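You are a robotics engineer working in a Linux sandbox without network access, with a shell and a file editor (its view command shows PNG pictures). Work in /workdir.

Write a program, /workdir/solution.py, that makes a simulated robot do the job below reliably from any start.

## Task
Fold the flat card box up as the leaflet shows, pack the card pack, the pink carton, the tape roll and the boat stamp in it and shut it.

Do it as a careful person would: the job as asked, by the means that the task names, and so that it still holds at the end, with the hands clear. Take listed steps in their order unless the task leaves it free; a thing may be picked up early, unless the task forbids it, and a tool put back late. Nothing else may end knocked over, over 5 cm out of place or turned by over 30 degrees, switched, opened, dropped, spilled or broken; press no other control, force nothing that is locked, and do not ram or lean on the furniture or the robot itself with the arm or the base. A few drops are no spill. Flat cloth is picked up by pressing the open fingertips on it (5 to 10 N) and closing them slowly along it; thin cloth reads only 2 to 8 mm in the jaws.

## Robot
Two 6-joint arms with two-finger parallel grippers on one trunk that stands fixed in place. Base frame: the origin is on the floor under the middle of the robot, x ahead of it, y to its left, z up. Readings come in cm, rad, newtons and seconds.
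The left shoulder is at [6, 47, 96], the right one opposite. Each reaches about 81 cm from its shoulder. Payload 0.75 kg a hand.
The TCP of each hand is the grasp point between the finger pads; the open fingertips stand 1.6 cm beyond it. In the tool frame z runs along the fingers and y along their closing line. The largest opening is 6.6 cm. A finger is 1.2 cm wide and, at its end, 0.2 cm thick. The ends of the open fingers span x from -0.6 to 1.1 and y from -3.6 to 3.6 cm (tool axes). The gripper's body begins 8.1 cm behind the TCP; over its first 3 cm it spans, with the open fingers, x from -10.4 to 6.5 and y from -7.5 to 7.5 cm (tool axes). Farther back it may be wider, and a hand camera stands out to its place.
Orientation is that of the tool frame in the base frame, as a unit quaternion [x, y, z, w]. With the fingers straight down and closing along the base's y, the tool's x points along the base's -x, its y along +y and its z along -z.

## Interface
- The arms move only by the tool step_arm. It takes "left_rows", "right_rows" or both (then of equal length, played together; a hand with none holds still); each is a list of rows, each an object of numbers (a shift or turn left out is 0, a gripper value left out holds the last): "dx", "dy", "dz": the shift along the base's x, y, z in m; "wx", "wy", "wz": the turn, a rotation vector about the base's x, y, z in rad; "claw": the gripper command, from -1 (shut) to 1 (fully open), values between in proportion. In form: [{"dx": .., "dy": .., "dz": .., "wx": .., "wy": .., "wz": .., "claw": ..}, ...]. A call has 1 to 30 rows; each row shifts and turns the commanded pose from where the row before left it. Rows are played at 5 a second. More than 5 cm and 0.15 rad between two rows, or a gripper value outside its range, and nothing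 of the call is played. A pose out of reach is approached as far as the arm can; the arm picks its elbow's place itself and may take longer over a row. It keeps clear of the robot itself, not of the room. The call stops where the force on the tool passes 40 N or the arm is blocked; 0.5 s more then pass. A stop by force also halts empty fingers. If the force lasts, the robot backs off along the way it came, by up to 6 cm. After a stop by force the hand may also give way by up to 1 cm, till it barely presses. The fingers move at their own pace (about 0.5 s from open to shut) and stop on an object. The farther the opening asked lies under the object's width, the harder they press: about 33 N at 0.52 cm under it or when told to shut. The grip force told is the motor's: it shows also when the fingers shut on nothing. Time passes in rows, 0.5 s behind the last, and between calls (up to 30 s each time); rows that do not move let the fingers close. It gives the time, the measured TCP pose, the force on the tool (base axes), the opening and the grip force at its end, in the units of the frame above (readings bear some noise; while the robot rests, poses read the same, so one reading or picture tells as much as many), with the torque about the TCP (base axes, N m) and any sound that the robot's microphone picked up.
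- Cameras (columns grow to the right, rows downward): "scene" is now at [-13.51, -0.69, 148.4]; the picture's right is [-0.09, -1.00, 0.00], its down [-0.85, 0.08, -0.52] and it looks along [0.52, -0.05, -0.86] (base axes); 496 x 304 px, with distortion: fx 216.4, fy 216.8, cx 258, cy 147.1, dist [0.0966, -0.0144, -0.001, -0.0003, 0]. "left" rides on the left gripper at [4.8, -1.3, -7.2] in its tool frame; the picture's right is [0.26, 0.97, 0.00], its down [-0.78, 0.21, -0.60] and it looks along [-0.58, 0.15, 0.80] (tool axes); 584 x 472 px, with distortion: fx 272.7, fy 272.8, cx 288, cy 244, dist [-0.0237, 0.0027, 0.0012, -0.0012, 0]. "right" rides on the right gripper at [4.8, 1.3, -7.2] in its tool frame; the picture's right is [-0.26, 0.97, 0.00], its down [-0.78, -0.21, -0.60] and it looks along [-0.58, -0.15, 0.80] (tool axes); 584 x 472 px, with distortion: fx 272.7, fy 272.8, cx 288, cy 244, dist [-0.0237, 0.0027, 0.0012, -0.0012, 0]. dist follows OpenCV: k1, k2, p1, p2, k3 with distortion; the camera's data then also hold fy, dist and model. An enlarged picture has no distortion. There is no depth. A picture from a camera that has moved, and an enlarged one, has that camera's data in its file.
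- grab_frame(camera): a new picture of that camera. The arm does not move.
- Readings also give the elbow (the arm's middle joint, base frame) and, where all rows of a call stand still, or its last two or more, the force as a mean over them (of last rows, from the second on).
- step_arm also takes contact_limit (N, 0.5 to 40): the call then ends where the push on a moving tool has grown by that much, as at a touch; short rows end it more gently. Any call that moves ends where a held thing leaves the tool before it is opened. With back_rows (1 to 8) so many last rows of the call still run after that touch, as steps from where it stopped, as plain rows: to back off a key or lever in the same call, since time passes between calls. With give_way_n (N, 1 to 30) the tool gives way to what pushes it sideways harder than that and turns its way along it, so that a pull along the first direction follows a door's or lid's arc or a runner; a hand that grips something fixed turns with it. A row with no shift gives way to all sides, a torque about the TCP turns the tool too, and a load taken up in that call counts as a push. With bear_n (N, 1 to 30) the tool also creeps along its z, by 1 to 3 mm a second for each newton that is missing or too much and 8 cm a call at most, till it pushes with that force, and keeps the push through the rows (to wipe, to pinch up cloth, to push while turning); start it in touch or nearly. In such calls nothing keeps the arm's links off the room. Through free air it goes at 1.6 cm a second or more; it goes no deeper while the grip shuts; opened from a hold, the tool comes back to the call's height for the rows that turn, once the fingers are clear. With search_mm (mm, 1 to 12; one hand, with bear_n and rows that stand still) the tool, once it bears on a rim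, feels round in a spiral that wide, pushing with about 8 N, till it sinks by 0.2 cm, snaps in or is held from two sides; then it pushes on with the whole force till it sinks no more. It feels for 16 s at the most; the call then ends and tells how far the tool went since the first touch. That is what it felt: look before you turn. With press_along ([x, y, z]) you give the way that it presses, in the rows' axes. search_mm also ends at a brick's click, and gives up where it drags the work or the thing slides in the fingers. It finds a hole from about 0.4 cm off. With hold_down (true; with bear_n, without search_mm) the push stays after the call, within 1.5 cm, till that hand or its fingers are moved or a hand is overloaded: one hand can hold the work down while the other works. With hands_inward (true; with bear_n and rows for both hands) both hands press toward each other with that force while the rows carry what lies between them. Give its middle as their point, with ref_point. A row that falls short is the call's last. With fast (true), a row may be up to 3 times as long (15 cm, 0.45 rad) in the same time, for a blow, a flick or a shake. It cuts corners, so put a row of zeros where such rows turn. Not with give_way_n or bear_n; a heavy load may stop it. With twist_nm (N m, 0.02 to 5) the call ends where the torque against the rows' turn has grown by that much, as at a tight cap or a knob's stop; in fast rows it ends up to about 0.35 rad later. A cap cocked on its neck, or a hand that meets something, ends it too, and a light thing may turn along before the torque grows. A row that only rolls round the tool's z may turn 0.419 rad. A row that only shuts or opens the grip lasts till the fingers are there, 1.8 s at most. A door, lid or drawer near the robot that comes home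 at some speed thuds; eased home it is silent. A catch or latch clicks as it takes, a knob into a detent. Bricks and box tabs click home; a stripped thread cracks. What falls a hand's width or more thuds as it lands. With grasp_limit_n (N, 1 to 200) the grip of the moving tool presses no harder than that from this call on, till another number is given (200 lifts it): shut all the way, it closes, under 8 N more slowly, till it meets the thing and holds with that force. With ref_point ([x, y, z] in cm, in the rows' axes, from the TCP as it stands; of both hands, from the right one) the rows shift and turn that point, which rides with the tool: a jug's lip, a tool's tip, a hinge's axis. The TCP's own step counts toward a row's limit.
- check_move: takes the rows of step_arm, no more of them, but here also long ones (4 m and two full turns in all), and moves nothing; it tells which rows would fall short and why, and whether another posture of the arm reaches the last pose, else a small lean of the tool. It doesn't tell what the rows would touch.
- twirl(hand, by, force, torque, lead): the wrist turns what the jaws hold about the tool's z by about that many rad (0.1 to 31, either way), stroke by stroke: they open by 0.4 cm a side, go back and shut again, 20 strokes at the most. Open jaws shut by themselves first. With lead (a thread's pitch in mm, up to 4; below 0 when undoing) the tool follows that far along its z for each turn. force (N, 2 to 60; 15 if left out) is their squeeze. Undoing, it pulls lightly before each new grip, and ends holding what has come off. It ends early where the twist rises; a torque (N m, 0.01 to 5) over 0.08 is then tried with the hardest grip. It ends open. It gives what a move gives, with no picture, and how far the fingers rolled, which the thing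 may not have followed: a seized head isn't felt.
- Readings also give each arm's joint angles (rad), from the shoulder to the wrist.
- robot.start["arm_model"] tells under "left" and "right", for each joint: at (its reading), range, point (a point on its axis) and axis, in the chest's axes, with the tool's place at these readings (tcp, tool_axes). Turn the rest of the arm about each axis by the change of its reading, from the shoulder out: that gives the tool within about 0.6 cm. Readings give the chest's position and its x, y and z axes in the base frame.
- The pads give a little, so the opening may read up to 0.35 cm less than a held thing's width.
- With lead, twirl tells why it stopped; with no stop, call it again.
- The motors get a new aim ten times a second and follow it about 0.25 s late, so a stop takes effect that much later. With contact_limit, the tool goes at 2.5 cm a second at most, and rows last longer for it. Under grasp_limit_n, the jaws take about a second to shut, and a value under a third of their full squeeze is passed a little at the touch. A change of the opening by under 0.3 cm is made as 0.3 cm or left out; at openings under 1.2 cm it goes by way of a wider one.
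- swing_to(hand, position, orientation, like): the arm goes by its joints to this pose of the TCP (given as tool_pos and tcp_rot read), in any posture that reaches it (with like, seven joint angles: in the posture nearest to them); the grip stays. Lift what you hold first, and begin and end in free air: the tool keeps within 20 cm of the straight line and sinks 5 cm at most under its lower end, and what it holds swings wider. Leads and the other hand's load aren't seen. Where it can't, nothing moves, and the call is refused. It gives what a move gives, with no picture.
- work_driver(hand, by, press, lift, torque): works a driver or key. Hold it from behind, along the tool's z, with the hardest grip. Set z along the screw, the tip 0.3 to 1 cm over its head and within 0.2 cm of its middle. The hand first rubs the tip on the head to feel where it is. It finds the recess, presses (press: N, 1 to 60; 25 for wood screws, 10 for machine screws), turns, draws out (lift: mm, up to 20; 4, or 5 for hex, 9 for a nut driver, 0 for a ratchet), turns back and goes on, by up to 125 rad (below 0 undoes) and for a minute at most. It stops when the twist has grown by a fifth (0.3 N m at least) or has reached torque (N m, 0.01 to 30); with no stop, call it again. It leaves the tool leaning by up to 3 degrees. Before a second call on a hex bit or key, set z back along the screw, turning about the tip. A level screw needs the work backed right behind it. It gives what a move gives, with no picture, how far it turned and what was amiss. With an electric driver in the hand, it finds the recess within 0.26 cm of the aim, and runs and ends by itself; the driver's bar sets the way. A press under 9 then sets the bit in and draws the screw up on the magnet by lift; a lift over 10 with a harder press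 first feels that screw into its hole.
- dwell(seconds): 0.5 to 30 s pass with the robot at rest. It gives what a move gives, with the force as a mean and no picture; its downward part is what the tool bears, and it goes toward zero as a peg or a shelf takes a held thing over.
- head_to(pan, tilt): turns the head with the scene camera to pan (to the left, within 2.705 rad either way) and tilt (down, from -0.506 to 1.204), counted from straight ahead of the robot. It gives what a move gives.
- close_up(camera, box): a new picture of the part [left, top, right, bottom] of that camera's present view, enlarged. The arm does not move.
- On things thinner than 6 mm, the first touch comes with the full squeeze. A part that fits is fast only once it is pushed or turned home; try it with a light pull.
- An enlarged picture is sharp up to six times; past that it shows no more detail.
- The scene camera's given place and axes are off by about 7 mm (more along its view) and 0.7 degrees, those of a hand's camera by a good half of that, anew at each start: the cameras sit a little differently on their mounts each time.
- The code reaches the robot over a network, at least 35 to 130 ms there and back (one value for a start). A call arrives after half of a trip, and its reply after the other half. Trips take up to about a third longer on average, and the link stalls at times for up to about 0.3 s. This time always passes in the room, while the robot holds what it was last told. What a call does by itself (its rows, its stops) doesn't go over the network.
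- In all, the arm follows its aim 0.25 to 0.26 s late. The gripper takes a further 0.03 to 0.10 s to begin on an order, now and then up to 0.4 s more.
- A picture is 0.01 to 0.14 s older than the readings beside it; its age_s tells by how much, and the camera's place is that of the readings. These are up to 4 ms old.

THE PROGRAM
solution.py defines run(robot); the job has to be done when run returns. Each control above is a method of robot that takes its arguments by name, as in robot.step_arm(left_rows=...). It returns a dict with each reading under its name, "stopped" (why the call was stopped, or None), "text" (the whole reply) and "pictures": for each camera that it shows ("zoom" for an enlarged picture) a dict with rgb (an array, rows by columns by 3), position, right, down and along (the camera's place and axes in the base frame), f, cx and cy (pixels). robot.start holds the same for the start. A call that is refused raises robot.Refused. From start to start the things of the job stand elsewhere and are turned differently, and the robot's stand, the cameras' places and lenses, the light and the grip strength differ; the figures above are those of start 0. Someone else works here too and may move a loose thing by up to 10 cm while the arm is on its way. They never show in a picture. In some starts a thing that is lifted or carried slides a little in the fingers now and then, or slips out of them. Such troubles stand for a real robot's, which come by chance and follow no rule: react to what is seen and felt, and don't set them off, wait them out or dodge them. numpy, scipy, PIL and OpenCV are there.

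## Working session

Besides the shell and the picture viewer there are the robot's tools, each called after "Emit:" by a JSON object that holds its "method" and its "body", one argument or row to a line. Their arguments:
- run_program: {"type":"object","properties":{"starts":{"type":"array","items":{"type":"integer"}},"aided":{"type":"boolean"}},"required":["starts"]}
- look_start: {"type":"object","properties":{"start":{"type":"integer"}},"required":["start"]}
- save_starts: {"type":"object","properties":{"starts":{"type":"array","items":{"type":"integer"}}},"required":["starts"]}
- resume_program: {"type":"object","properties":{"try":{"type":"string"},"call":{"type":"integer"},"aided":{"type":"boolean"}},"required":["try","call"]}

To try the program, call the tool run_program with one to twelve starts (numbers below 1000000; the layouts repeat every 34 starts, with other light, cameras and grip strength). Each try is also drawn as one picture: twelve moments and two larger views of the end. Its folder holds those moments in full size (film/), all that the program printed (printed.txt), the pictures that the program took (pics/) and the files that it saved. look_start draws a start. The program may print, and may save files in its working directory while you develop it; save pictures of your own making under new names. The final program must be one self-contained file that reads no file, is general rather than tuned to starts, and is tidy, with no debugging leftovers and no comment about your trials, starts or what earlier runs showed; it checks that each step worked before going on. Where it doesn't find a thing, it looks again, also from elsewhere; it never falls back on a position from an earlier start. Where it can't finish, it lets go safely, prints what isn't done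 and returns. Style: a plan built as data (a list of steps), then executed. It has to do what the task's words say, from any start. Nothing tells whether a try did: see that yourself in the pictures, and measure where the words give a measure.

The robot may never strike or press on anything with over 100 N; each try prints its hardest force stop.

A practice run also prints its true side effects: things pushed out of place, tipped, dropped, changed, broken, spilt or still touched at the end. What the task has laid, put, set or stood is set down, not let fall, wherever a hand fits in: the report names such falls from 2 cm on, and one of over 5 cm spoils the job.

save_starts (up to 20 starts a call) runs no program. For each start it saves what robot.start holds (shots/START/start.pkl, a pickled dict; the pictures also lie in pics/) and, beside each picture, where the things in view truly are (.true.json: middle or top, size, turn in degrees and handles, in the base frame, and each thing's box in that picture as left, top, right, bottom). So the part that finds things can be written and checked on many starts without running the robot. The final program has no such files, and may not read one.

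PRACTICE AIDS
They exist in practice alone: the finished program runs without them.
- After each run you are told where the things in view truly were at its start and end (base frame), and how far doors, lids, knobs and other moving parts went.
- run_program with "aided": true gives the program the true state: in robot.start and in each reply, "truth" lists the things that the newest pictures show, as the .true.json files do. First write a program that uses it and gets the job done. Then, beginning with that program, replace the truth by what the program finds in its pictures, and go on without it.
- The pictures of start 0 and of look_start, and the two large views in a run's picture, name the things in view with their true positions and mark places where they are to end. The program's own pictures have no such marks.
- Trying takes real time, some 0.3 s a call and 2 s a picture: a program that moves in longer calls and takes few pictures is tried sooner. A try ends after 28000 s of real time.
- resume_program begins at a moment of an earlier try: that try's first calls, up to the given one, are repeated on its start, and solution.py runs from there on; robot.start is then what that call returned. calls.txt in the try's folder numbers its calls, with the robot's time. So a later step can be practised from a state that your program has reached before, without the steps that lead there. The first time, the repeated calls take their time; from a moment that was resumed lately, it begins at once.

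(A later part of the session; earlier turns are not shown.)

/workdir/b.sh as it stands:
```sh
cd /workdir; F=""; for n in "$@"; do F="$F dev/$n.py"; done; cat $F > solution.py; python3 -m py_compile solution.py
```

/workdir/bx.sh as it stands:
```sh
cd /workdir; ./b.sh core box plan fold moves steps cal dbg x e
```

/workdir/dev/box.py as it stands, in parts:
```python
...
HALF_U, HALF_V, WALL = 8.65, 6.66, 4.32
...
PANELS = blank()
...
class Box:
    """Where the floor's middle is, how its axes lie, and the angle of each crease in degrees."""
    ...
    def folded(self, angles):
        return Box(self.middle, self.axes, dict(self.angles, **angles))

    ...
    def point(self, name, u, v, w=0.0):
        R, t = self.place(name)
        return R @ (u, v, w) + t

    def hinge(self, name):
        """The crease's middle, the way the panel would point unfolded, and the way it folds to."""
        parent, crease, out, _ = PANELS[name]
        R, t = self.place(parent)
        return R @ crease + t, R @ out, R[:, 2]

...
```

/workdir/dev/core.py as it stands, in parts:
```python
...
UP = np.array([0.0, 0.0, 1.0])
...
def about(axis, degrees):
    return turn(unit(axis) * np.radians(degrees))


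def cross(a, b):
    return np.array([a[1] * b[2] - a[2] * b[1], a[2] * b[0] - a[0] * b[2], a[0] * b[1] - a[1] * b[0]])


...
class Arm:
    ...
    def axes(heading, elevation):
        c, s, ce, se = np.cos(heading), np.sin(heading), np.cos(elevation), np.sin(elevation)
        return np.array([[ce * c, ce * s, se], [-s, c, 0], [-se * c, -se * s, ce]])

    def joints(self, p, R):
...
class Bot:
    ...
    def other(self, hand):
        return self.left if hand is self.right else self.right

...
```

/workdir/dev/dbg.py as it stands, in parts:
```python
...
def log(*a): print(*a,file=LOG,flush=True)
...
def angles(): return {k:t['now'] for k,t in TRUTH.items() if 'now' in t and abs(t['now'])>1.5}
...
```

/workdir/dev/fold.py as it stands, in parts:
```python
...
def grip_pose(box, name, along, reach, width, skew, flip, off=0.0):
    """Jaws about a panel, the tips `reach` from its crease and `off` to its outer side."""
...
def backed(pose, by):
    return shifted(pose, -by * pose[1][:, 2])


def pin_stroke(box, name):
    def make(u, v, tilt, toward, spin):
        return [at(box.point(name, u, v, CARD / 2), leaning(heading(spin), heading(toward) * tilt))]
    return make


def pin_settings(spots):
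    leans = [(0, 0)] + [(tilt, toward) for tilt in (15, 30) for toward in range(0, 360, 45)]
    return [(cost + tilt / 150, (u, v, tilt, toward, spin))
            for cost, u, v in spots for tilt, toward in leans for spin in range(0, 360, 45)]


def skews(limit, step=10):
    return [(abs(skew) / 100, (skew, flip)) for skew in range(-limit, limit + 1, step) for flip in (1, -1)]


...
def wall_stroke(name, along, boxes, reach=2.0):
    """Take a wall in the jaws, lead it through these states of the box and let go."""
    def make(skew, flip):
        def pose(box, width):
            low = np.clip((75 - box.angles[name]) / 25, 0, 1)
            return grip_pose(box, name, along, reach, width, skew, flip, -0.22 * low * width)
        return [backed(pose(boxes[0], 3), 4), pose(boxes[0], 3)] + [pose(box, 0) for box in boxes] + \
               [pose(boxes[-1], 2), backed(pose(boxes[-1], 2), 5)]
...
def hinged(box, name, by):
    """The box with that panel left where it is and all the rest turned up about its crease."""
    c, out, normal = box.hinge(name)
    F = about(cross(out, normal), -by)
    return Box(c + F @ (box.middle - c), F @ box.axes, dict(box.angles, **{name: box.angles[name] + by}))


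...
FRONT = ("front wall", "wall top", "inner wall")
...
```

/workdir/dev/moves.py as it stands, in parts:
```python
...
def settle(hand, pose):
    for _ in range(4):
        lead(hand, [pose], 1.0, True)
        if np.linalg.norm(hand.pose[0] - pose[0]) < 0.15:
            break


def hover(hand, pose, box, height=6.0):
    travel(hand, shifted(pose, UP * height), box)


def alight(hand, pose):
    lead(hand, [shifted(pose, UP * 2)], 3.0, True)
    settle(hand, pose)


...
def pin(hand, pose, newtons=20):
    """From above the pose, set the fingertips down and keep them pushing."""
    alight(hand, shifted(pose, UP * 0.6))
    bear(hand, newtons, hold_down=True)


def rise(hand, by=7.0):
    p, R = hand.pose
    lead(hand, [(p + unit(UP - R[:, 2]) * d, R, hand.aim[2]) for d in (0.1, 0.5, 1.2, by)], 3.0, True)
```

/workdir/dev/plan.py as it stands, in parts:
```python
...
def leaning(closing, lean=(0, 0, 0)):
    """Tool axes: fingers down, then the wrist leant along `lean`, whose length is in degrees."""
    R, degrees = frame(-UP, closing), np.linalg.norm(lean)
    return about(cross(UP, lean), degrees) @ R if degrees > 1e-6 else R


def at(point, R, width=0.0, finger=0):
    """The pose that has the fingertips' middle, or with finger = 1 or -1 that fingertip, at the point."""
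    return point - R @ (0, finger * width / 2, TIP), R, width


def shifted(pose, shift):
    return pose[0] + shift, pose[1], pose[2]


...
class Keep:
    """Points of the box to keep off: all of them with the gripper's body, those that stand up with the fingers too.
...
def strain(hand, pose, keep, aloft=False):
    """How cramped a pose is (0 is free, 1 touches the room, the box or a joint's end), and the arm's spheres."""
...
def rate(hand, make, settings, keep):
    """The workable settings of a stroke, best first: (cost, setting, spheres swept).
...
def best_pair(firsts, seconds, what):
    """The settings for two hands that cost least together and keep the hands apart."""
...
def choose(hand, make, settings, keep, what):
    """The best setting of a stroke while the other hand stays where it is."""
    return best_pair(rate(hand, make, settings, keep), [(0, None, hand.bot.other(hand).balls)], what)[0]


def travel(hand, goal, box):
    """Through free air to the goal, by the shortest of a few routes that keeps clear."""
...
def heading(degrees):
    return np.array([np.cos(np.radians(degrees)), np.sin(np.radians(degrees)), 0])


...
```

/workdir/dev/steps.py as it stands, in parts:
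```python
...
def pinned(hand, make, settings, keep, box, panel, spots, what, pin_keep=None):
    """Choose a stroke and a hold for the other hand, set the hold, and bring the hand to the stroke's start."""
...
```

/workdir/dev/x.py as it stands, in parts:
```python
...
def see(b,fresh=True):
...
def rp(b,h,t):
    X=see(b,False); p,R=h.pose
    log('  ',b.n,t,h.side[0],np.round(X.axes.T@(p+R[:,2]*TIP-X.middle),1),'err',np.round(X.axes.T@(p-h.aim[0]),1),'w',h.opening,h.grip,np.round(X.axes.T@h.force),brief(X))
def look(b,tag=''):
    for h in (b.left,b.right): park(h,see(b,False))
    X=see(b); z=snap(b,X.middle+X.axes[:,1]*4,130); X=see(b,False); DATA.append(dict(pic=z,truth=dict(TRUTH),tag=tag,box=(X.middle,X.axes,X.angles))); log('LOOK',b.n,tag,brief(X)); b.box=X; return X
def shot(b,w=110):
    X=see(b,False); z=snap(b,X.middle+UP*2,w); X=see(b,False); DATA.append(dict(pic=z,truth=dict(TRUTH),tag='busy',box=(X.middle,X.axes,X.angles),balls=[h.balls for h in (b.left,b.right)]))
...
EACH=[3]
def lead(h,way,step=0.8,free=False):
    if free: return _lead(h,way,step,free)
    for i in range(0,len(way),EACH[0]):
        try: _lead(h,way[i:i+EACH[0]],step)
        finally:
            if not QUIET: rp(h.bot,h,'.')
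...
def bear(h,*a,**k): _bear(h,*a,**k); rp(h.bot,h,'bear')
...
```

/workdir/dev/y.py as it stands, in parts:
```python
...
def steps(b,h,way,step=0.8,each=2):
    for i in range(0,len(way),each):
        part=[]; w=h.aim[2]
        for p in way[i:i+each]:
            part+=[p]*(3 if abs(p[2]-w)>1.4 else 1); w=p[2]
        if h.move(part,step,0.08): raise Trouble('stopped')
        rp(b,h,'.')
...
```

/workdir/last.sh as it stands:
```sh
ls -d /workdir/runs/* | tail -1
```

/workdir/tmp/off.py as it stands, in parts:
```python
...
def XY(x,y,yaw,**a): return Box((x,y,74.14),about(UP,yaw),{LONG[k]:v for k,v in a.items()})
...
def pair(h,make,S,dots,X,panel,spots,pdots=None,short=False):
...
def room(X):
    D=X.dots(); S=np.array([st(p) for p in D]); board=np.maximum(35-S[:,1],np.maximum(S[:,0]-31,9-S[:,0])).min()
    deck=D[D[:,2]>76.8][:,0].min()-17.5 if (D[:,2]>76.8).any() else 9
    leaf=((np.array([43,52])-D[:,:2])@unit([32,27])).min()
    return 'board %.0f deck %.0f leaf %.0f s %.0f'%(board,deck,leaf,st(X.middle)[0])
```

```bash
cd /workdir; cat $(./last.sh)/log.txt | cut -c1-220; ls $(./last.sh)/pics
```

```text
   4 s r [ 0.1 -6.5  0.4] err [-0. -0.  0.] w 0.84 24.0 [2. 8. 1.] [11.81 23.29] yaw -18 z 74.1 tilt 0 fw:90 wt:71 iw:109 rs:88 rfe:91 rbe:91 ls:88 lfe:91 lbe:92
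{'front wall': (89.9, None), 'wall top': (70.8, None), 'inner wall': (109.4, None)}
   7 . r [ 0.3 -6.6  0.3] err [ 0.2 -0.1 -0.1] w 2.54 0.3 [ 1.  1. -1.] [11.81 23.29] yaw -18 z 74.1 tilt 0 fw:90 wt:70 iw:108 rs:88 rfe:91 rbe:91 ls:88 lfe:90 lbe:92
   9 dwell r [ 0.3 -6.6  0.3] err [ 0.2 -0.1 -0.1] w 2.52 0.0 [ 0.  1. -2.] [11.81 23.29] yaw -18 z 74.1 tilt 0 fw:90 wt:70 iw:108 rs:88 rfe:91 rbe:91 ls:88 lfe:90 lbe:92
   11 dwell r [ 0.3 -6.6  0.3] err [ 0.2 -0.1 -0.1] w 2.52 0.0 [ 0.  1. -1.] [11.81 23.29] yaw -18 z 74.1 tilt 0 fw:90 wt:70 iw:108 rs:88 rfe:91 rbe:91 ls:88 lfe:90 lbe:92
   13 dwell r [ 0.3 -6.6  0.3] err [ 0.2 -0.1 -0.1] w 2.58 1.4 [ 1.  2. -2.] [11.81 23.29] yaw -18 z 74.1 tilt 0 fw:89 wt:67 iw:102 rs:88 rfe:91 rbe:91 ls:88 lfe:90 lbe:92
   15 dwell r [ 0.3 -6.6  0.4] err [ 0.2 -0.1 -0. ] w 2.58 1.2 [ 0.  2. -3.] [11.81 23.29] yaw -18 z 74.1 tilt 0 fw:89 wt:67 iw:102 rs:88 rfe:91 rbe:91 ls:88 lfe:90 lbe:92
{'front wall': 88.9, 'wall top': 67.1, 'inner wall': 102.0}
   16 . r [ 0.2 -6.7  1.1] err [ 0.1 -0.2 -0.5] w 2.58 2.0 [ 2.  9. -7.] [11.81 23.29] yaw -18 z 74.1 tilt 0 fw:89 wt:67 iw:103 rs:88 rfe:91 rbe:91 ls:88 lfe:90 lbe:92
   17 . r [ 0.2 -6.5  1.2] err [ 0.  -0.2 -0.4] w 0.84 24.2 [ 2.  6. -3.] [11.6  23.33] yaw -18 z 74.1 tilt 0 fw:90 wt:71 iw:109 rs:88 rfe:91 rbe:91 ls:88 lfe:90 lbe:92
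   18 . r [ 0.3 -6.5  1.2] err [ 0.  -0.2  0.1] w 0.84 24.0 [ 0. -0. 11.] [11.6  23.33] yaw -18 z 74.1 tilt 0 fw:90 wt:71 iw:109 rs:88 rfe:91 rbe:91 ls:88 lfe:90 lbe:91
   19 . r [ 0.3 -6.5  1.2] err [ 0.  -0.2  0.6] w 0.84 24.0 [-1. -6. 16.] [11.6  23.33] yaw -18 z 74.1 tilt 0 fw:90 wt:71 iw:109 rs:88 rfe:91 rbe:91 ls:88 lfe:90 lbe:91
   20 . r [ 0.3 -6.4  1.1] err [ 0.1 -0.2  1.1] w 0.84 24.1 [ -5. -16.  23.] [11.6  23.33] yaw -18 z 74.1 tilt 0 fw:90 wt:71 iw:109 rs:88 rfe:91 rbe:91 ls:88 lfe:90 lbe:91
{'front wall': 90.4, 'wall top': 71.3, 'inner wall': 108.9}
   21 . r [ 0.6 -6.9  0.8] err [ 0.3 -0.4 -0.3] w 2.54 0.0 [ 3.  9. -5.] [11.6  23.33] yaw -18 z 74.1 tilt 0 fw:90 wt:70 iw:109 rs:88 rfe:91 rbe:91 ls:88 lfe:90 lbe:91
   22 . r [ 0.8 -6.8  2.7] err [ 0.5 -0.3 -0.4] w 2.54 0.1 [ 0.  3. -5.] [11.6  23.33] yaw -18 z 74.1 tilt 0 fw:90 wt:70 iw:108 rs:88 rfe:91 rbe:91 ls:88 lfe:90 lbe:91
   23 . r [ 0.7 -6.7  5.9] err [ 0.4 -0.3 -0.3] w 2.54 0.1 [ 0.  1. -5.] [11.6  23.33] yaw -18 z 74.1 tilt 0 fw:51 wt:47 iw:64 rs:83 rfe:91 rbe:91 ls:83 lfe:88 lbe:91
LOOK 30  [11.88 20.66] yaw -19 z 74.1 tilt 0 fw:49 wt:46 iw:63 rs:83 rfe:91 rbe:91 ls:82 lfe:88 lbe:91
end 30
430_scene.json
430_scene.png
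432_scene.json
432_scene.png
433_scene.json
433_scene.png
434_left.json
434_left.png
435_right.json
435_right.png
438_scene.json
438_scene.png
440_scene.json
440_scene.png
442_scene.json
442_scene.png
444_scene.json
444_scene.png
458_scene.json
458_scene.png
459_zoom.json
459_zoom.png
```

```bash
cd /workdir; python3 - <<'E'
from PIL import Image
a=[Image.open('runs/044_start1/pics/'+n).convert('RGB') for n in ('434_left.png','435_right.png')]
W=Image.new('RGB',(584*2,472)); W.paste(a[0],(0,0)); W.paste(a[1],(584,0)); W=W.resize((1600,646),Image.LANCZOS); W.save('tmp/a.png')
E
```

```text
(no output)
```

View /workdir/tmp/a.png

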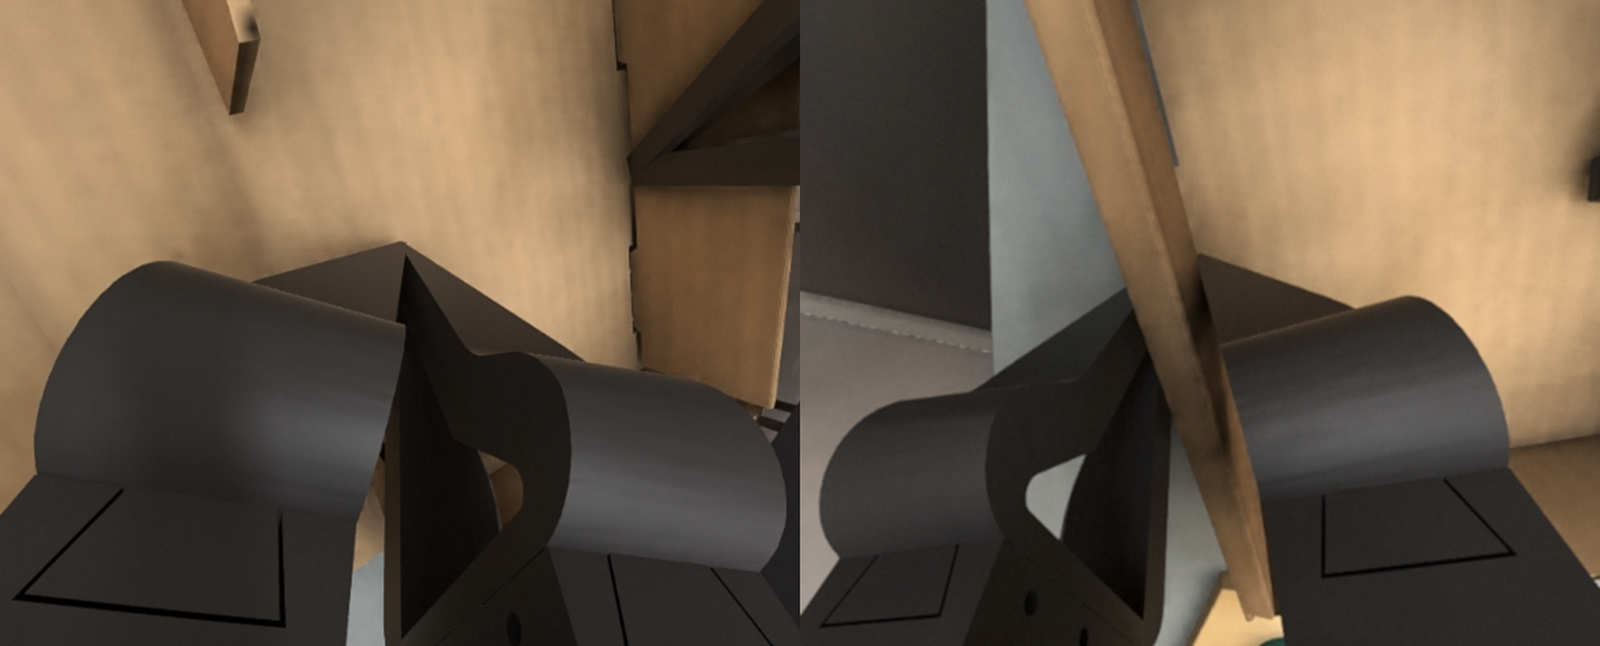

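```bash
cd /workdir; cat > dev/e.py <<'E'
START=1
def P(x,y): return np.array([x,y,74.14])
GUESS.update(ls=90,rs=90,lbe=91,rbe=91,lfe=91,rfe=91)
def job(b):
    L,H=b.left,b.right; SKIP[0]=1; EACH[0]=1
    X=see(b); p,R=H.pose; rp(b,H,'s')
    rise(L)
    X=see(b)
    def make(u,tilt,toward,spin): return [at(X.point('floor',u,-6.35,4.7), leaning(heading(spin), heading(toward) * tilt))]
    S=[(abs(u+5)/30+tilt/100+abs(np.sin(np.radians(spin-X.yaw)))/3,(u,tilt,toward,spin)) for u in (-5,-6,-7) for tilt in (15,25,35,45) for toward in range(90,250,15) for spin in range(0,360,30)]
    pose=make(*choose(L,make,S,Keep([X],PANELS),'press'))[0]
    lead(L,[backed(pose,6)],3,True)
    alight(L,shifted(pose,UP*0.3))
    for n in (5,12,20,30):
        bear(L,n); log({k:(TRUTH[k]['now']) for k in FRONT})
    shot(b)
    p,R=H.pose
    lead(H, [(p, R, 2.5)])
    rise(L)
    lead(H, [(p + UP * 2, R, 2.5), (p + UP * 5, R, 2.5)], 1.5)
    rise(H,3)
    look(b)
E
./bx.sh
```

```text
(no output)
```

Emit:
{"method": "resume_program", "body": {
  "try": "043_start1",
  "call": 375,
  "aided": true
}}

```text
start 1: the program ran to its end; ended at 598 s after 6 calls; force stops 0; side effects: order box front is still touched; order box inner is still touched; picture: runs/045_start1/film.png
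truly, at the start (base frame, cm): flat card box middle [37.4, 11.7, 74.1], turned -44.0 degrees; card pack middle [59.2, -4.0, 75.7], turned -43.0 degrees; flat card box inside top [37.5, 11.8, 74.3], turned -44.0 degrees; pink carton middle [65.4, -10.5, 75.7], turned -54.0 degrees; tape roll middle [52.0, -10.2, 75.7], turned 133.0 degrees; boat stamp middle [57.8, -16.4, 75.7], turned -37.0 degrees; flat card box right front ear middle [38.8, -2.3, 74.1], turned to -0.0 degrees (shut 90.0, open 0.0); flat card box left front ear middle [23.4, 12.8, 74.1], turned to -0.0 degrees (shut 90.0, open 0.0); flat card box front wall middle [31.3, 5.4, 74.1], turned to -0.0 degrees (shut 90.0, open 0.0); flat card box wall top middle [29.5, 3.6, 74.1], turned to -0.0 degrees (shut 90.0, open 0.0); flat card box inner wall middle [27.8, 1.9, 74.1], turned to 0.0 degrees (shut 90.0, open 0.0); flat card box left side middle [29.7, 19.3, 74.1], turned to 0.0 degrees (shut 90.0, open 0.0); flat card box left back ear middle [35.8, 25.5, 74.1], turned to 0.0 degrees (shut 90.0, open 0.0); flat card box right side middle [45.2, 4.2, 74.1], turned to 0.0 degrees (shut 90.0, open 0.0); flat card box back wall middle [43.6, 18.0, 74.1], turned to -0.0 degrees (shut 90.0, open 0.0); goods board middle [58.0, -10.0, 74.4], turned -47.0 degrees
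truly, at the end (base frame, cm): flat card box middle [34.7, 2.1, 74.2], turned -17.0 degrees; card pack middle [59.2, -4.0, 75.7], turned -43.0 degrees; flat card box inside top [34.8, 2.2, 74.3], turned -17.0 degrees; pink carton middle [65.4, -10.5, 75.7], turned -54.0 degrees; tape roll middle [52.0, -10.2, 75.7], turned 133.0 degrees; flat card box front wall middle [32.8, -4.3, 76.3], turned to 89.9 degrees (shut 90.0, open 0.0); flat card box inner wall middle [33.0, -3.7, 76.5], turned to 109.0 degrees (shut 90.0, open 0.0); flat card box wall top middle [32.9, -4.0, 78.6], turned to 71.2 degrees (shut 90.0, open 0.0); flat card box left back ear middle [30.7, 10.5, 76.4], turned to 76.6 degrees (shut 90.0, open 0.0); flat card box back wall middle [37.3, 10.5, 74.2], turned to -0.0 degrees (shut 90.0, open 0.0); flat card box left side middle [26.4, 4.6, 76.3], turned to 88.2 degrees (shut 90.0, open 0.0); flat card box right back ear middle [42.6, 6.3, 76.4], turned to 91.0 degrees (shut 90.0, open 0.0); flat card box right side middle [43.1, -0.4, 76.3], turned to 88.2 degrees (shut 90.0, open 0.0); flat card box lid middle [39.7, 18.5, 74.2], turned to -0.1 degrees (shut 90.0, open 0.0); flat card box left lid wing middle [30.4, 21.6, 74.2], turned to 1.1 degrees (shut 90.0, open 0.0); flat card box right lid wing middle [49.1, 15.9, 74.2], turned to 0.6 degrees (shut 90.0, open 0.0)
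truly, parts that move: flat card box right front ear turns from 90 (shut) to 0 (open) degrees: -0 at the start, -0 to -0 on the way, -0 at the end; flat card box left front ear turns from 90 (shut) to 0 (open) degrees: -0 at the start, -0 to -0 on the way, -0 at the end; flat card box front wall turns from 90 (shut) to 0 (open) degrees: -0 at the start, -0 to 89.9 on the way, 89.9 at the end; flat card box wall top turns from 90 (shut) to 0 (open) degrees: -0 at the start, -0 to 71.2 on the way, 71.2 at the end; flat card box inner wall turns from 90 (shut) to 0 (open) degrees: 0 at the start, 0 to 109.4 on the way, 109 at the end; flat card box left side turns from 90 (shut) to 0 (open) degrees: 0 at the start, 0 to 88.2 on the way, 88.2 at the end; flat card box left back ear turns from 90 (shut) to 0 (open) degrees: 0 at the start, 0 to 91.5 on the way, 76.6 at the end; flat card box right side turns from 90 (shut) to 0 (open) degrees: 0 at the start, 0 to 88.2 on the way, 88.2 at the end
```

```bash
cd /workdir; cat $(./last.sh)/log.txt | cut -c1-220
```

```text
   4 s r [ 0.1 -6.5  0.4] err [-0. -0.  0.] w 0.84 24.0 [2. 8. 1.] [11.81 23.29] yaw -18 z 74.1 tilt 0 fw:90 wt:71 iw:109 rs:88 rfe:91 rbe:91 ls:88 lfe:91 lbe:92
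   chose press [0.68 0.   0.68] ((-7, 25, 150, 30), None)
end 6
TROUBLE the left arm can't get to [30.  7. 81.]
```

```bash
cd /workdir; sed -i 's/    lead(L,\[backed(pose,6)\],3,True)/    travel(L,backed(pose,6),X)/' dev/e.py; ./bx.sh
```

```text
(no output)
```

Emit:
{"method": "resume_program", "body": {
  "try": "043_start1",
  "call": 375,
  "aided": true
}}

```text
start 1: the program ran to its end; ended at 636 s after 25 calls; force stops 0; side effects: none; picture: runs/046_start1/film.png
truly, at the start (base frame, cm): flat card box middle [37.4, 11.7, 74.1], turned -44.0 degrees; card pack middle [59.2, -4.0, 75.7], turned -43.0 degrees; flat card box inside top [37.5, 11.8, 74.3], turned -44.0 degrees; pink carton middle [65.4, -10.5, 75.7], turned -54.0 degrees; tape roll middle [52.0, -10.2, 75.7], turned 133.0 degrees; boat stamp middle [57.8, -16.4, 75.7], turned -37.0 degrees; flat card box right front ear middle [38.8, -2.3, 74.1], turned to -0.0 degrees (shut 90.0, open 0.0); flat card box left front ear middle [23.4, 12.8, 74.1], turned to -0.0 degrees (shut 90.0, open 0.0); flat card box front wall middle [31.3, 5.4, 74.1], turned to -0.0 degrees (shut 90.0, open 0.0); flat card box wall top middle [29.5, 3.6, 74.1], turned to -0.0 degrees (shut 90.0, open 0.0); flat card box inner wall middle [27.8, 1.9, 74.1], turned to 0.0 degrees (shut 90.0, open 0.0); flat card box left side middle [29.7, 19.3, 74.1], turned to 0.0 degrees (shut 90.0, open 0.0); flat card box left back ear middle [35.8, 25.5, 74.1], turned to 0.0 degrees (shut 90.0, open 0.0); flat card box right side middle [45.2, 4.2, 74.1], turned to 0.0 degrees (shut 90.0, open 0.0); flat card box back wall middle [43.6, 18.0, 74.1], turned to -0.0 degrees (shut 90.0, open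 0.0); goods board middle [58.0, -10.0, 74.4], turned -47.0 degrees
truly, at the end (base frame, cm): flat card box middle [35.0, 1.8, 74.1], turned -18.0 degrees; card pack middle [59.2, -4.0, 75.7], turned -43.0 degrees; flat card box inside top [35.0, 2.0, 74.3], turned -18.0 degrees; pink carton middle [65.4, -10.5, 75.7], turned -54.0 degrees; tape roll middle [52.0, -10.2, 75.7], turned 133.0 degrees; boat stamp middle [57.8, -16.4, 75.7], turned -37.0 degrees; flat card box lid flap middle [42.6, 25.6, 74.2], turned to 0.3 degrees (shut 90.0, open 0.0); flat card box left lid wing middle [30.9, 21.3, 74.2], turned to 1.1 degrees (shut 90.0, open 0.0); flat card box wall top middle [33.1, -4.3, 78.5], turned to 81.7 degrees (shut 90.0, open 0.0); striped hand towel middle [29.0, 66.1, 75.7], its own corners [[32.5, 55.5, 74.3], [21.1, 64.1, 74.1], [29.4, 71.5, 79.1], [36.8, 68.2, 74.1]], 36% lying open; flat card box front wall middle [33.0, -4.6, 76.3], turned to 89.4 degrees (shut 90.0, open 0.0); flat card box inner wall middle [33.2, -3.9, 76.4], turned to 97.3 degrees (shut 90.0, open 0.0); flat card box lid middle [40.2, 18.1, 74.2], turned to 0.0 degrees (shut 90.0, open 0.0); flat card box left front ear middle [27.3, -2.4, 76.4], turned to 89.5 degrees (shut 90.0, open 0.0); flat card box right side middle [43.3, -0.8, 76.3], turned to 88.6 degrees (shut 90.0, open 0.0); flat card box left back ear middle [31.0, 10.3, 76.3], turned to 77.2 degrees (shut 90.0, open 0.0)
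truly, parts that move: flat card box right front ear turns from 90 (shut) to 0 (open) degrees: -0 at the start, -0 to -0 on the way, -0 at the end; flat card box left front ear turns from 90 (shut) to 0 (open) degrees: -0 at the start, -0 to 89.5 on the way, 89.5 at the end; flat card box front wall turns from 90 (shut) to 0 (open) degrees: -0 at the start, -0 to 89.9 on the way, 89.4 at the end; flat card box wall top turns from 90 (shut) to 0 (open) degrees: -0 at the start, -0 to 81.7 on the way, 81.7 at the end; flat card box inner wall turns from 90 (shut) to 0 (open) degrees: 0 at the start, 0 to 109.4 on the way, 97.3 at the end; flat card box left side turns from 90 (shut) to 0 (open) degrees: 0 at the start, 0 to 88.6 on the way, 88.6 at the end; flat card box left back ear turns from 90 (shut) to 0 (open) degrees: 0 at the start, 0 to 91.5 on the way, 77.2 at the end; flat card box right side turns from 90 (shut) to 0 (open) degrees: 0 at the start, 0 to 88.6 on the way, 88.6 at the end
```

```bash
cd /workdir; cat $(./last.sh)/log.txt | cut -c1-220
```

```text
   4 s r [ 0.1 -6.5  0.4] err [-0. -0.  0.] w 0.84 24.0 [2. 8. 1.] [11.81 23.29] yaw -18 z 74.1 tilt 0 fw:90 wt:71 iw:109 rs:88 rfe:91 rbe:91 ls:88 lfe:91 lbe:92
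   chose press [0.68 0.   0.68] ((-7, 25, 150, 30), None)
   11 bear l [-7.  -6.5  4.9] err [0. 0. 0.] w 0.0 17.6 [ 0. -1.  8.] [11.85 23.42] yaw -18 z 74.2 tilt 1 fw:90 wt:72 iw:108 rs:88 rfe:91 rbe:91 ls:88 lfe:91 lbe:77
{'front wall': 89.9, 'wall top': 72.5, 'inner wall': 107.8}
   12 bear l [-7.  -6.5  5. ] err [0. 0. 0.] w 0.0 17.7 [ 1. -3. 16.] [11.88 23.45] yaw -18 z 74.2 tilt 1 fw:90 wt:73 iw:107 rs:88 rfe:91 rbe:91 ls:88 lfe:91 lbe:77
{'front wall': 89.8, 'wall top': 72.9, 'inner wall': 107.3}
   13 bear l [-7.  -6.5  5. ] err [0. 0. 0.] w 0.0 17.7 [ 1. -4. 15.] [11.88 23.45] yaw -18 z 74.2 tilt 1 fw:90 wt:73 iw:107 rs:88 rfe:91 rbe:91 ls:88 lfe:91 lbe:77
{'front wall': 89.8, 'wall top': 72.9, 'inner wall': 107.3}
   14 bear l [-7.  -6.5  5. ] err [0. 0. 0.] w 0.0 17.6 [ 1. -3. 17.] [11.87 23.46] yaw -18 z 74.2 tilt 1 fw:90 wt:73 iw:107 rs:88 rfe:91 rbe:91 ls:88 lfe:91 lbe:77
{'front wall': 89.8, 'wall top': 73.0, 'inner wall': 107.3}
SOUND heard: click, click
   16 . r [ 0.3 -6.6  0.3] err [ 0.2 -0.1 -0.1] w 2.52 0.1 [ 2.  6. -3.] [11.87 23.46] yaw -18 z 74.1 tilt 0 fw:89 wt:82 iw:97 rs:89 rfe:91 rbe:91 ls:89 lfe:91 lbe:77
   18 . r [ 0.3 -7.   1.9] err [ 0.2 -0.5 -0.5] w 2.52 0.0 [ 1.  3. -6.] [11.87 23.46] yaw -18 z 74.1 tilt 0 fw:89 wt:82 iw:97 rs:89 rfe:91 rbe:91 ls:89 lfe:91 lbe:77
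   19 . r [ 0.4 -6.8  5. ] err [ 0.3 -0.3 -0.4] w 2.52 0.1 [ 1.  1. -5.] [11.87 23.46] yaw -18 z 74.1 tilt 0 fw:89 wt:82 iw:97 rs:89 rfe:91 rbe:91 ls:89 lfe:91 lbe:77
LOOK 25  [11.89 23.45] yaw -18 z 74.1 tilt 0 fw:89 wt:82 iw:97 rs:89 rfe:91 rbe:91 ls:89 lfe:90 lbe:77
end 25
```

```bash
cd /workdir; cat tmp/off.py; echo ------; cat tmp/s1.py
```

```text
import sys,pickle,os,time
os.chdir('/workdir/tmp')
exec(''.join(open('/workdir/dev/%s.py'%n).read() for n in 'core box plan fold moves steps dbg x'.split()))
class Fake: start=pickle.load(open('/workdir/shots/1/start.pkl','rb'))
b=setup(Fake); L,H=b.left,b.right
def log(*a): pass
LONG={v:k for k,v in SHORT.items()}
def XY(x,y,yaw,**a): return Box((x,y,74.14),about(UP,yaw),{LONG[k]:v for k,v in a.items()})
def BX(s,t,yaw,**a): return XY(*fromst(s,t)[:2],yaw,**a)
def pair(h,make,S,dots,X,panel,spots,pdots=None,short=False):
    A=rate(h,make,S,dots)
    if not A: return 'A-'
    B=rate(b.other(h),pin_stroke(X,panel),pin_settings(spots),pdots or Keep([X]))
    if not B: return 'B-'
    try: s=best_pair(A,B,'')
    except Trouble: return 'AB'
    a=[x for x in A if x[1]==s[0]][0]; c=[x for x in B if x[1]==s[1]][0]; v=a[0]+c[0]+crowding(a[2],c[2])**2
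    return '%.2f'%v if short else '%.2f %s %s'%(v,s[0],s[1])
def tmax(X): return max(st(p)[1] for p in X.dots() if st(p)[0]>9)

def room(X):
    D=X.dots(); S=np.array([st(p) for p in D]); board=np.maximum(35-S[:,1],np.maximum(S[:,0]-31,9-S[:,0])).min()
    deck=D[D[:,2]>76.8][:,0].min()-17.5 if (D[:,2]>76.8).any() else 9
    leaf=((np.array([43,52])-D[:,:2])@unit([32,27])).min()
    return 'board %.0f deck %.0f leaf %.0f s %.0f'%(board,deck,leaf,st(X.middle)[0])
------
exec(open('/workdir/tmp/off.py').read())
for s,t,yaw in [(10,24,-25),(10.5,23.5,-22),(10,22,-15),(11,25,-30),(10,24,-15)]:
    X=BX(s,t,yaw,rs=84,ls=84,rfe=88,rbe=88,lfe=88,lbe=88)
    print(s,t,yaw,X.middle,room(X),room(X.folded({'front wall':30})),'over',[round(st(X.point('floor',u,-15.85))[0],1) for u in (-2,0,2)],pair(H,roll_stroke(X),ROLL_SETTINGS,Keep([X],FRONT),X,'floor',ROLL_SPOTS),flush=True)
```

```bash
cd /workdir; python3 - <<'E'
s=open('dev/fold.py').read()
s=s.replace("""            return grip_pose(box, name, along, reach, width, skew, flip, -0.22 * low * width)
""","""            return grip_pose(box, name, along, reach, width, skew, flip, -0.33 if name == "front wall" else -0.22 * low * width)
""")
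s+='''

def lift_stroke(box):
    """Scoop the lid's end into the jaws, clamp it and stand the back wall up by it."""
    c, out, normal = box.hinge("back wall")

    def make(along, skew, flip):
        def pose(angle, width):
            p, R, _ = grip_pose(box.folded({"back wall": angle}), "lid", along, 10.8, width, skew, flip)
            F, pivot = about(cross(out, normal), max(0, 40 - angle - box.angles["lid"])), p - R[:, 2]
            return pivot + F @ (p - pivot), F @ R, width
        first = box.angles["back wall"]
        return [backed(pose(first, 5), 7), pose(first, 5), pose(max(first, 30), 3), pose(max(first, 42), 1.5)] + \\
               [pose(angle, 0) for angle in (max(first, 45), 60, 75, 88, 97, 80, 65, 50)] + [pose(50, 3), backed(pose(50, 3), 7)]
    return make


def bend_stroke(box, name, last):
    """Take a wing or the flap of the lid in the jaws, turn it about its crease and let it spring back."""
    def make(along, skew, flip, lid):
        def pose(angle, width):
            back = box.angles["back wall"] + lid * np.clip(angle / last, 0, 1)
            return grip_pose(box.folded({name: angle, "back wall": back}), name, along, 1.8, width, skew, flip)
        first, rest = box.angles[name], 0.565 * last - 2
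        return [backed(pose(first, 4), 6), pose(first, 4)] + [pose(angle, 0) for angle in np.linspace(first, last, 8)] + \\
               [pose(angle, 0) for angle in np.linspace(last, rest, 4)[1:]] + [pose(rest, 2), backed(pose(rest, 2), 6)]
    return make
'''
open('dev/fold.py','w').write(s)
s=open('dev/steps.py').read()
s+='''

def back_states(box):
    return [hinged(box, "back wall", a) for a in (0, 12, 24, 36, 46, 54, 45, 37, 29)], [hinged(box, "back wall", a) for a in (20, 10, 0)]


BACK_SPOTS = [(abs(u) / 100, u, 9.0) for u in (-4, -2, 0, 2)]
FLOOR_SPOTS = [(abs(v - 2) / 40, u, v) for u in (-3, 0, 3) for v in (-2, 0, 2, 4)]


def start_back(bot):
    box = look(bot)
    up, down = back_states(box)
    setting, way = pinned(bot.right, wall_stroke("front wall", -3, up + down), skews(40), Keep([box], PANELS), box, "back wall",
                          BACK_SPOTS, "lift the back wall", Keep(up[:6]))
    lead(bot.right, way[1:2 + len(up)], 1.5)
    shot(bot)
    rise(bot.left)
    lead(bot.right, way[2 + len(up):], 1.5)
    rise(bot.right)


LIFT_SETTINGS = [(abs(skew) / 100 + abs(along) / 50, (along, skew, flip)) for along in (-3, 0, 3) for skew in range(-45, 46, 15) for flip in (1, -1)]


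def bend_settings(name):
    if "wing" in name:
        sign = 1 if "right" in name else -1
        return [(abs(skew - 65) / 100 + abs(lid) / 100, (-1.7 * sign, skew * sign, flip, lid))
                for skew in (45, 55, 65, 75) for flip in (1, -1) for lid in (0, 20)]
    return [(abs(skew) / 200 + abs(lid) / 100, (along, skew, flip, lid))
            for along in (-3, 0, 3) for skew in range(-60, 61, 15) for flip in (1, -1) for lid in (0, -20)]


def in_air(bot, hand, box, make, settings, keep, what, pin_keep=None):
    holder, hold = bot.other(hand), pin_stroke(box, "floor")
    setting, spot = best_pair(rate(hand, make, settings, keep), rate(holder, hold, pin_settings(FLOOR_SPOTS), pin_keep or Keep([box])), what)
    way = make(*setting)
    travel(hand, backed(way[0], 2), box)
    hover(holder, hold(*spot)[0], box)
    pin(holder, hold(*spot)[0])
    settle(hand, way[0])
    lead(hand, way[1:-5], 1.2)
    shot(bot)
    lead(hand, way[-5:], 1.2)
    rise(hand, 3)
    rise(holder)


def raise_back(bot, hand):
    box = look(bot)
    in_air(bot, hand, box, lift_stroke(box), LIFT_SETTINGS, Keep([box.folded({"back wall": 0})], PANELS), "raise the back wall",
           Keep([box, box.folded({"back wall": 95})]))


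def bend(bot, hand, name, last):
    box = look(bot)
    in_air(bot, hand, box, bend_stroke(box, name, last), bend_settings(name), Keep([box], PANELS), "fold the " + name)
'''
open('dev/steps.py','w').write(s)
E
cat > tmp/s1.py <<'E'
exec(open('/workdir/tmp/off.py').read())
T=dict(rs=89,ls=89,rfe=90,rbe=88,lfe=90,lbe=88,fw=89,wt=82,iw=98)
for x,y,yaw in eval(sys.argv[1]):
    X=XY(x,y,yaw,**T); up,down=back_states(X); X2=XY(x,y,yaw,bw=20,**T); X3=XY(x,y,yaw,bw=48,**T)
    print(x,y,yaw,room(X),'|',room(X3))
    print('   start',pair(H,wall_stroke('front wall',-3,up+down),skews(40),Keep([X],PANELS),X,'back wall',BACK_SPOTS,Keep(up[:6])))
    print('   lift',pair(L,lift_stroke(X2),LIFT_SETTINGS,Keep([X],PANELS),X2,'floor',FLOOR_SPOTS,Keep([X2,X2.folded({'back wall':95})])))
    for n in ('right lid wing','left lid wing','lid flap'):
        print('   ',n,*[h.side[0]+' '+pair(h,bend_stroke(X3,n,125 if 'wing' in n else 110),bend_settings(n),Keep([X3],PANELS),X3,'floor',FLOOR_SPOTS) for h in (L,H)],flush=True)
E
time python3 tmp/s1.py "[(35,2,-18),(35,5,-50),(35,2,10)]"
```

```text
35 2 -18 board 1 deck 7 leaf 12 s 12 | board 1 deck 7 leaf 18 s 12
   start A-
   lift 0.25 (0, 0, -1) (3, 2, 30, 270, 45)
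    right lid wing l 0.57 (-1.7, 75, -1, 20) (-3, 2, 15, 225, 45) r A-
    left lid wing l 0.40 (1.7, -75, -1, 20) (-3, 2, 15, 225, 45) r A-
    lid flap l 0.35 (-3, 0, -1, -20) (3, 0, 15, 270, 45) r A-
35 5 -50 board 1 deck 7 leaf 10 s 14 | board 1 deck 7 leaf 16 s 14
   start A-
   lift 0.53 (-3, 15, -1) (3, 0, 15, 225, 270)
    right lid wing l A- r A-
    left lid wing l 0.27 (1.7, -55, -1, 0) (3, 2, 15, 225, 0) r A-
    lid flap l 0.34 (-3, 15, -1, 0) (3, 0, 30, 270, 45) r A-
35 2 10 board 1 deck 8 leaf 18 s 12 | board 1 deck 3 leaf 20 s 12
   start A-
   lift 0.25 (0, 0, -1) (-3, -2, 15, 225, 45)
    right lid wing l 0.20 (-1.7, 55, -1, 0) (-3, -2, 0, 0, 0) r A-
    left lid wing l 0.94 (1.7, -65, 1, 0) (-3, -2, 0, 0, 0) r A-
    lid flap l 0.35 (3, 0, -1, -20) (-3, 0, 15, 225, 90) r A-
real	0m12.046s
user	0m11.302s
sys	0m0.170s
```

```bash
cd /workdir; sed -i 's/wall_stroke("front wall", -3, up + down)/wall_stroke("right side", 2.3, up + down)/' dev/steps.py; sed -i "s/wall_stroke('front wall',-3,up+down)/wall_stroke('right side',2.3,up+down)/" tmp/s1.py; time python3 tmp/s1.py "[(35,2,-18),(35,2,-5),(33,0,-10),(33,4,-10),(37,6,-10)]"
```

```text
35 2 -18 board 1 deck 7 leaf 12 s 12 | board 1 deck 7 leaf 18 s 12
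   start A-
   lift 0.25 (0, 0, -1) (3, 2, 30, 270, 45)
    right lid wing l 0.57 (-1.7, 75, -1, 20) (-3, 2, 15, 225, 45) r A-
    left lid wing l 0.40 (1.7, -75, -1, 20) (-3, 2, 15, 225, 45) r A-
    lid flap l 0.35 (-3, 0, -1, -20) (3, 0, 15, 270, 45) r A-
35 2 -5 board 1 deck 8 leaf 15 s 12 | board 1 deck 7 leaf 18 s 12
   start A-
   lift 0.26 (-3, 0, -1) (3, 2, 30, 270, 0)
    right lid wing l 0.32 (-1.7, 65, -1, 0) (-3, -2, 0, 0, 0) r A-
    left lid wing l 0.78 (1.7, -55, 1, 0) (-3, 2, 15, 270, 0) r A-
    lid flap l 0.35 (3, 0, -1, -20) (-3, 0, 15, 225, 90) r A-
33 0 -10 board 1 deck 6 leaf 16 s 9 | board 1 deck 6 leaf 21 s 9
   start A-
   lift 0.26 (-3, 0, -1) (3, 2, 30, 270, 0)
    right lid wing l 0.27 (-1.7, 65, -1, 0) (-3, 0, 0, 0, 0) r A-
    left lid wing l 0.54 (1.7, -75, -1, 0) (-3, 2, 0, 0, 0) r A-
    lid flap l 0.35 (3, 0, -1, -20) (-3, 0, 15, 270, 0) r A-
33 4 -10 board 3 deck 6 leaf 14 s 12 | board 3 deck 6 leaf 18 s 12
   start A-
   lift 0.26 (-3, 0, -1) (3, 2, 30, 270, 0)
    right lid wing l 0.32 (-1.7, 65, -1, 0) (-3, 2, 15, 225, 45) r A-
    left lid wing l 0.62 (1.7, -75, -1, 0) (-3, 2, 15, 225, 45) r A-
    lid flap l 0.35 (3, 0, -1, -20) (-3, 0, 15, 270, 0) r A-
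37 6 -10 board 2 deck 10 leaf 10 s 16 | board 2 deck 10 leaf 14 s 16
   start A-
   lift 0.27 (3, 0, -1) (-3, 2, 30, 270, 0)
    right lid wing l 0.51 (-1.7, 75, -1, 20) (-3, 0, 15, 225, 0) r A-
    left lid wing l 0.56 (1.7, -75, -1, 20) (-3, 0, 15, 225, 45) r A-
    lid flap l 0.39 (3, 0, -1, -20) (-3, 0, 15, 225, 0) r A-
real	0m20.188s
user	0m19.589s
sys	0m0.040s
```

```bash
cd /workdir; cat > tmp/s2.py <<'E'
exec(open('/workdir/tmp/off.py').read())
T=dict(rs=89,ls=89,rfe=90,rbe=88,lfe=90,lbe=88,fw=89,wt=82,iw=98)
X=XY(35,2,-18,**T); up,down=back_states(X)
for name,al in (('right side',2.3),('left side',-2.3)):
  make=wall_stroke(name,al,up+down)
  for skew in (-40,-30,30,40):
    for flip in (1,-1):
        o=[]
        for pose in make(skew,flip)[:9]:
            s,_=strain(H,pose,Keep([X],PANELS)); o.append('%.1f/%d'%(s,H.why))
        print(name,skew,flip,*o,H.arm.joints(*make(skew,flip)[7][:2]))
E
python3 tmp/s2.py
```

```text
right side -40 1 0.4/0 0.5/0 0.5/0 0.0/0 0.0/0 0.4/0 1.4/0 1.4/0 1.4/0 [ 0.93  0.11  0.   -0.07  1.92 -0.33]
right side -40 -1 0.4/0 0.5/0 0.5/0 0.0/0 0.0/0 0.4/0 1.4/0 1.4/0 1.4/0 [ 0.93  0.11  0.   -0.07  1.92  2.81]
right side -30 1 0.0/0 0.1/0 0.1/0 0.0/0 0.1/0 1.4/0 1.4/0 1.4/0 1.4/0 [ 0.95  0.09  0.   -0.12  2.06 -0.33]
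right side -30 -1 0.0/0 0.1/0 0.1/0 0.0/0 0.2/0 1.4/0 1.4/0 1.4/0 1.4/0 [ 0.95  0.09  0.   -0.12  2.06  2.81]
right side 30 1 1.4/0 1.6/0 1.6/0 1.6/0 1.9/0 2.4/0 2.9/0 3.2/0 2.8/0 [ 0.99 -0.13  0.   -0.81  2.8  -0.81]
right side 30 -1 1.4/0 1.6/0 1.6/0 1.6/0 1.9/0 2.4/0 2.9/0 3.2/0 2.8/0 [ 0.99 -0.13  0.   -0.81  2.8   2.33]
right side 40 1 1.6/0 1.7/0 1.7/0 1.8/0 2.3/0 2.8/0 3.2/0 3.4/0 3.2/0 [ 1.   -0.18  0.   -1.17  2.87 -1.15]
right side 40 -1 1.6/0 1.7/0 1.7/0 1.8/0 2.3/0 2.8/0 3.2/0 3.4/0 3.2/0 [ 1.   -0.18  0.   -1.17  2.87  1.99]
left side -40 1 1.6/0 1.7/0 1.7/0 1.9/0 2.5/0 3.1/0 3.5/0 3.9/0 3.5/0 [ 1.21 -0.18  0.   -0.46  3.01  2.7 ]
left side -40 -1 1.6/0 1.7/0 1.7/0 1.9/4 2.5/0 3.1/0 3.5/0 3.9/0 3.5/0 [ 1.21 -0.18  0.   -0.46  3.01 -0.44]
left side -30 1 1.4/0 1.6/0 1.6/0 1.6/0 2.0/0 2.6/0 3.1/0 3.5/0 3.1/0 [ 1.21 -0.14  0.   -0.24  2.89  2.92]
left side -30 -1 1.4/0 1.6/0 1.6/0 1.6/0 2.0/0 2.6/0 3.1/0 3.5/0 3.1/0 [ 1.21 -0.14  0.   -0.24  2.89 -0.22]
left side 30 1 0.9/0 1.0/1 1.0/1 1.2/0 1.2/0 1.2/0 1.4/0 1.4/0 1.4/0 [ 1.21  0.09  0.   -0.04  2.08  3.07]
left side 30 -1 0.8/0 0.9/0 0.9/0 0.0/1 0.0/0 0.4/0 1.4/0 1.4/0 1.4/0 [ 1.21  0.09  0.   -0.04  2.08 -0.08]
left side 40 1 1.4/0 1.5/1 1.5/1 1.0/0 1.2/0 1.2/0 1.2/0 1.4/0 1.2/0 [ 1.2   0.12  0.   -0.03  1.93  3.07]
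left side 40 -1 1.4/0 1.4/1 1.4/1 0.5/0 0.0/0 0.0/0 0.8/0 1.4/0 0.6/0 [ 1.2   0.12  0.   -0.03  1.93 -0.07]
```

```bash
cd /workdir; python3 - <<'E'
s=open('dev/fold.py').read()
i=s.index('def lift_stroke'); j=s.index('def bend_stroke')
s=s[:i]+'''def tipped(box, by):
    """The box tipped forward over the foot of its front wall."""
    F, foot = about(box.axes[:, 0], by), box.point("floor", 0, -HALF_V)
    return Box(foot + F @ (box.middle - foot), F @ box.axes, box.angles)


def lift_stroke(box):
    """Take the raised lid's end in the jaws and stand the back wall up by it."""
    def make(along, skew, flip):
        def pose(angle, width):
            return grip_pose(box.folded({"back wall": angle, "lid": 0}), "lid", along, 10.8, width, skew, flip)
        return [backed(pose(38, 5.5), 9), pose(38, 5.5)] + [pose(angle, 0) for angle in (42, 60, 75, 88, 99, 80, 65, 50)] + \\
               [pose(50, 3), backed(pose(50, 3), 7)]
    return make


'''+s[j:]
open('dev/fold.py','w').write(s)
s=open('dev/steps.py').read()
i=s.index('def back_states'); j=s.index('LIFT_SETTINGS =')
s=s[:i]+'''FLOOR_SPOTS = [(abs(v - 2) / 40, u, v) for u in (-3, 0, 3) for v in (-2, 0, 2, 4)]
'''+s[j:]
i=s.index('def raise_back'); j=s.index('def bend(')
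s=s[:i]+'''def raise_back(bot):
    """One hand tips the tray so that the other can take the lid's end."""
    box = look(bot)
    tip, lift = wall_stroke("front wall", 0, [box, tipped(box, 10), tipped(box, 21), tipped(box, 10), box]), lift_stroke(box)
    keep = Keep([box], PANELS)
    held, lifted = best_pair(rate(bot.right, tip, skews(40), keep), rate(bot.left, lift, LIFT_SETTINGS, keep), "raise the back wall")
    hold, way = tip(*held), lift(*lifted)
    travel(bot.left, backed(way[0], 2), box)
    hover(bot.right, hold[0], box)
    alight(bot.right, hold[0])
    lead(bot.right, hold[1:5])
    shot(bot)
    lead(bot.left, way[:2], 1.5)
    lead(bot.right, hold[5:7])
    lead(bot.left, way[2:7], 1.5)
    shot(bot)
    lead(bot.left, way[7:], 1.5)
    lead(bot.right, hold[7:])
    rise(bot.right)


'''+s[j:]
open('dev/steps.py','w').write(s)
E
cat > dev/e.py <<'E'
START=1
def P(x,y): return np.array([x,y,74.14])
GUESS.update(ls=89,rs=89,lbe=77,rbe=91,lfe=90,rfe=90,fw=89,wt=82,iw=97)
def job(b):
    L,H=b.left,b.right; SKIP[0]=1; EACH[0]=2
    raise_back(b)
    look(b)
E
./bx.sh; tail -7 runs/046_start1/calls.txt
```

```text
394 620.7 s step_arm
395 622.1 s step_arm
396 628.8 s step_arm
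397 631.6 s step_arm
398 635.6 s step_arm
399 635.8 s grab_frame
400 635.9 s close_up
```

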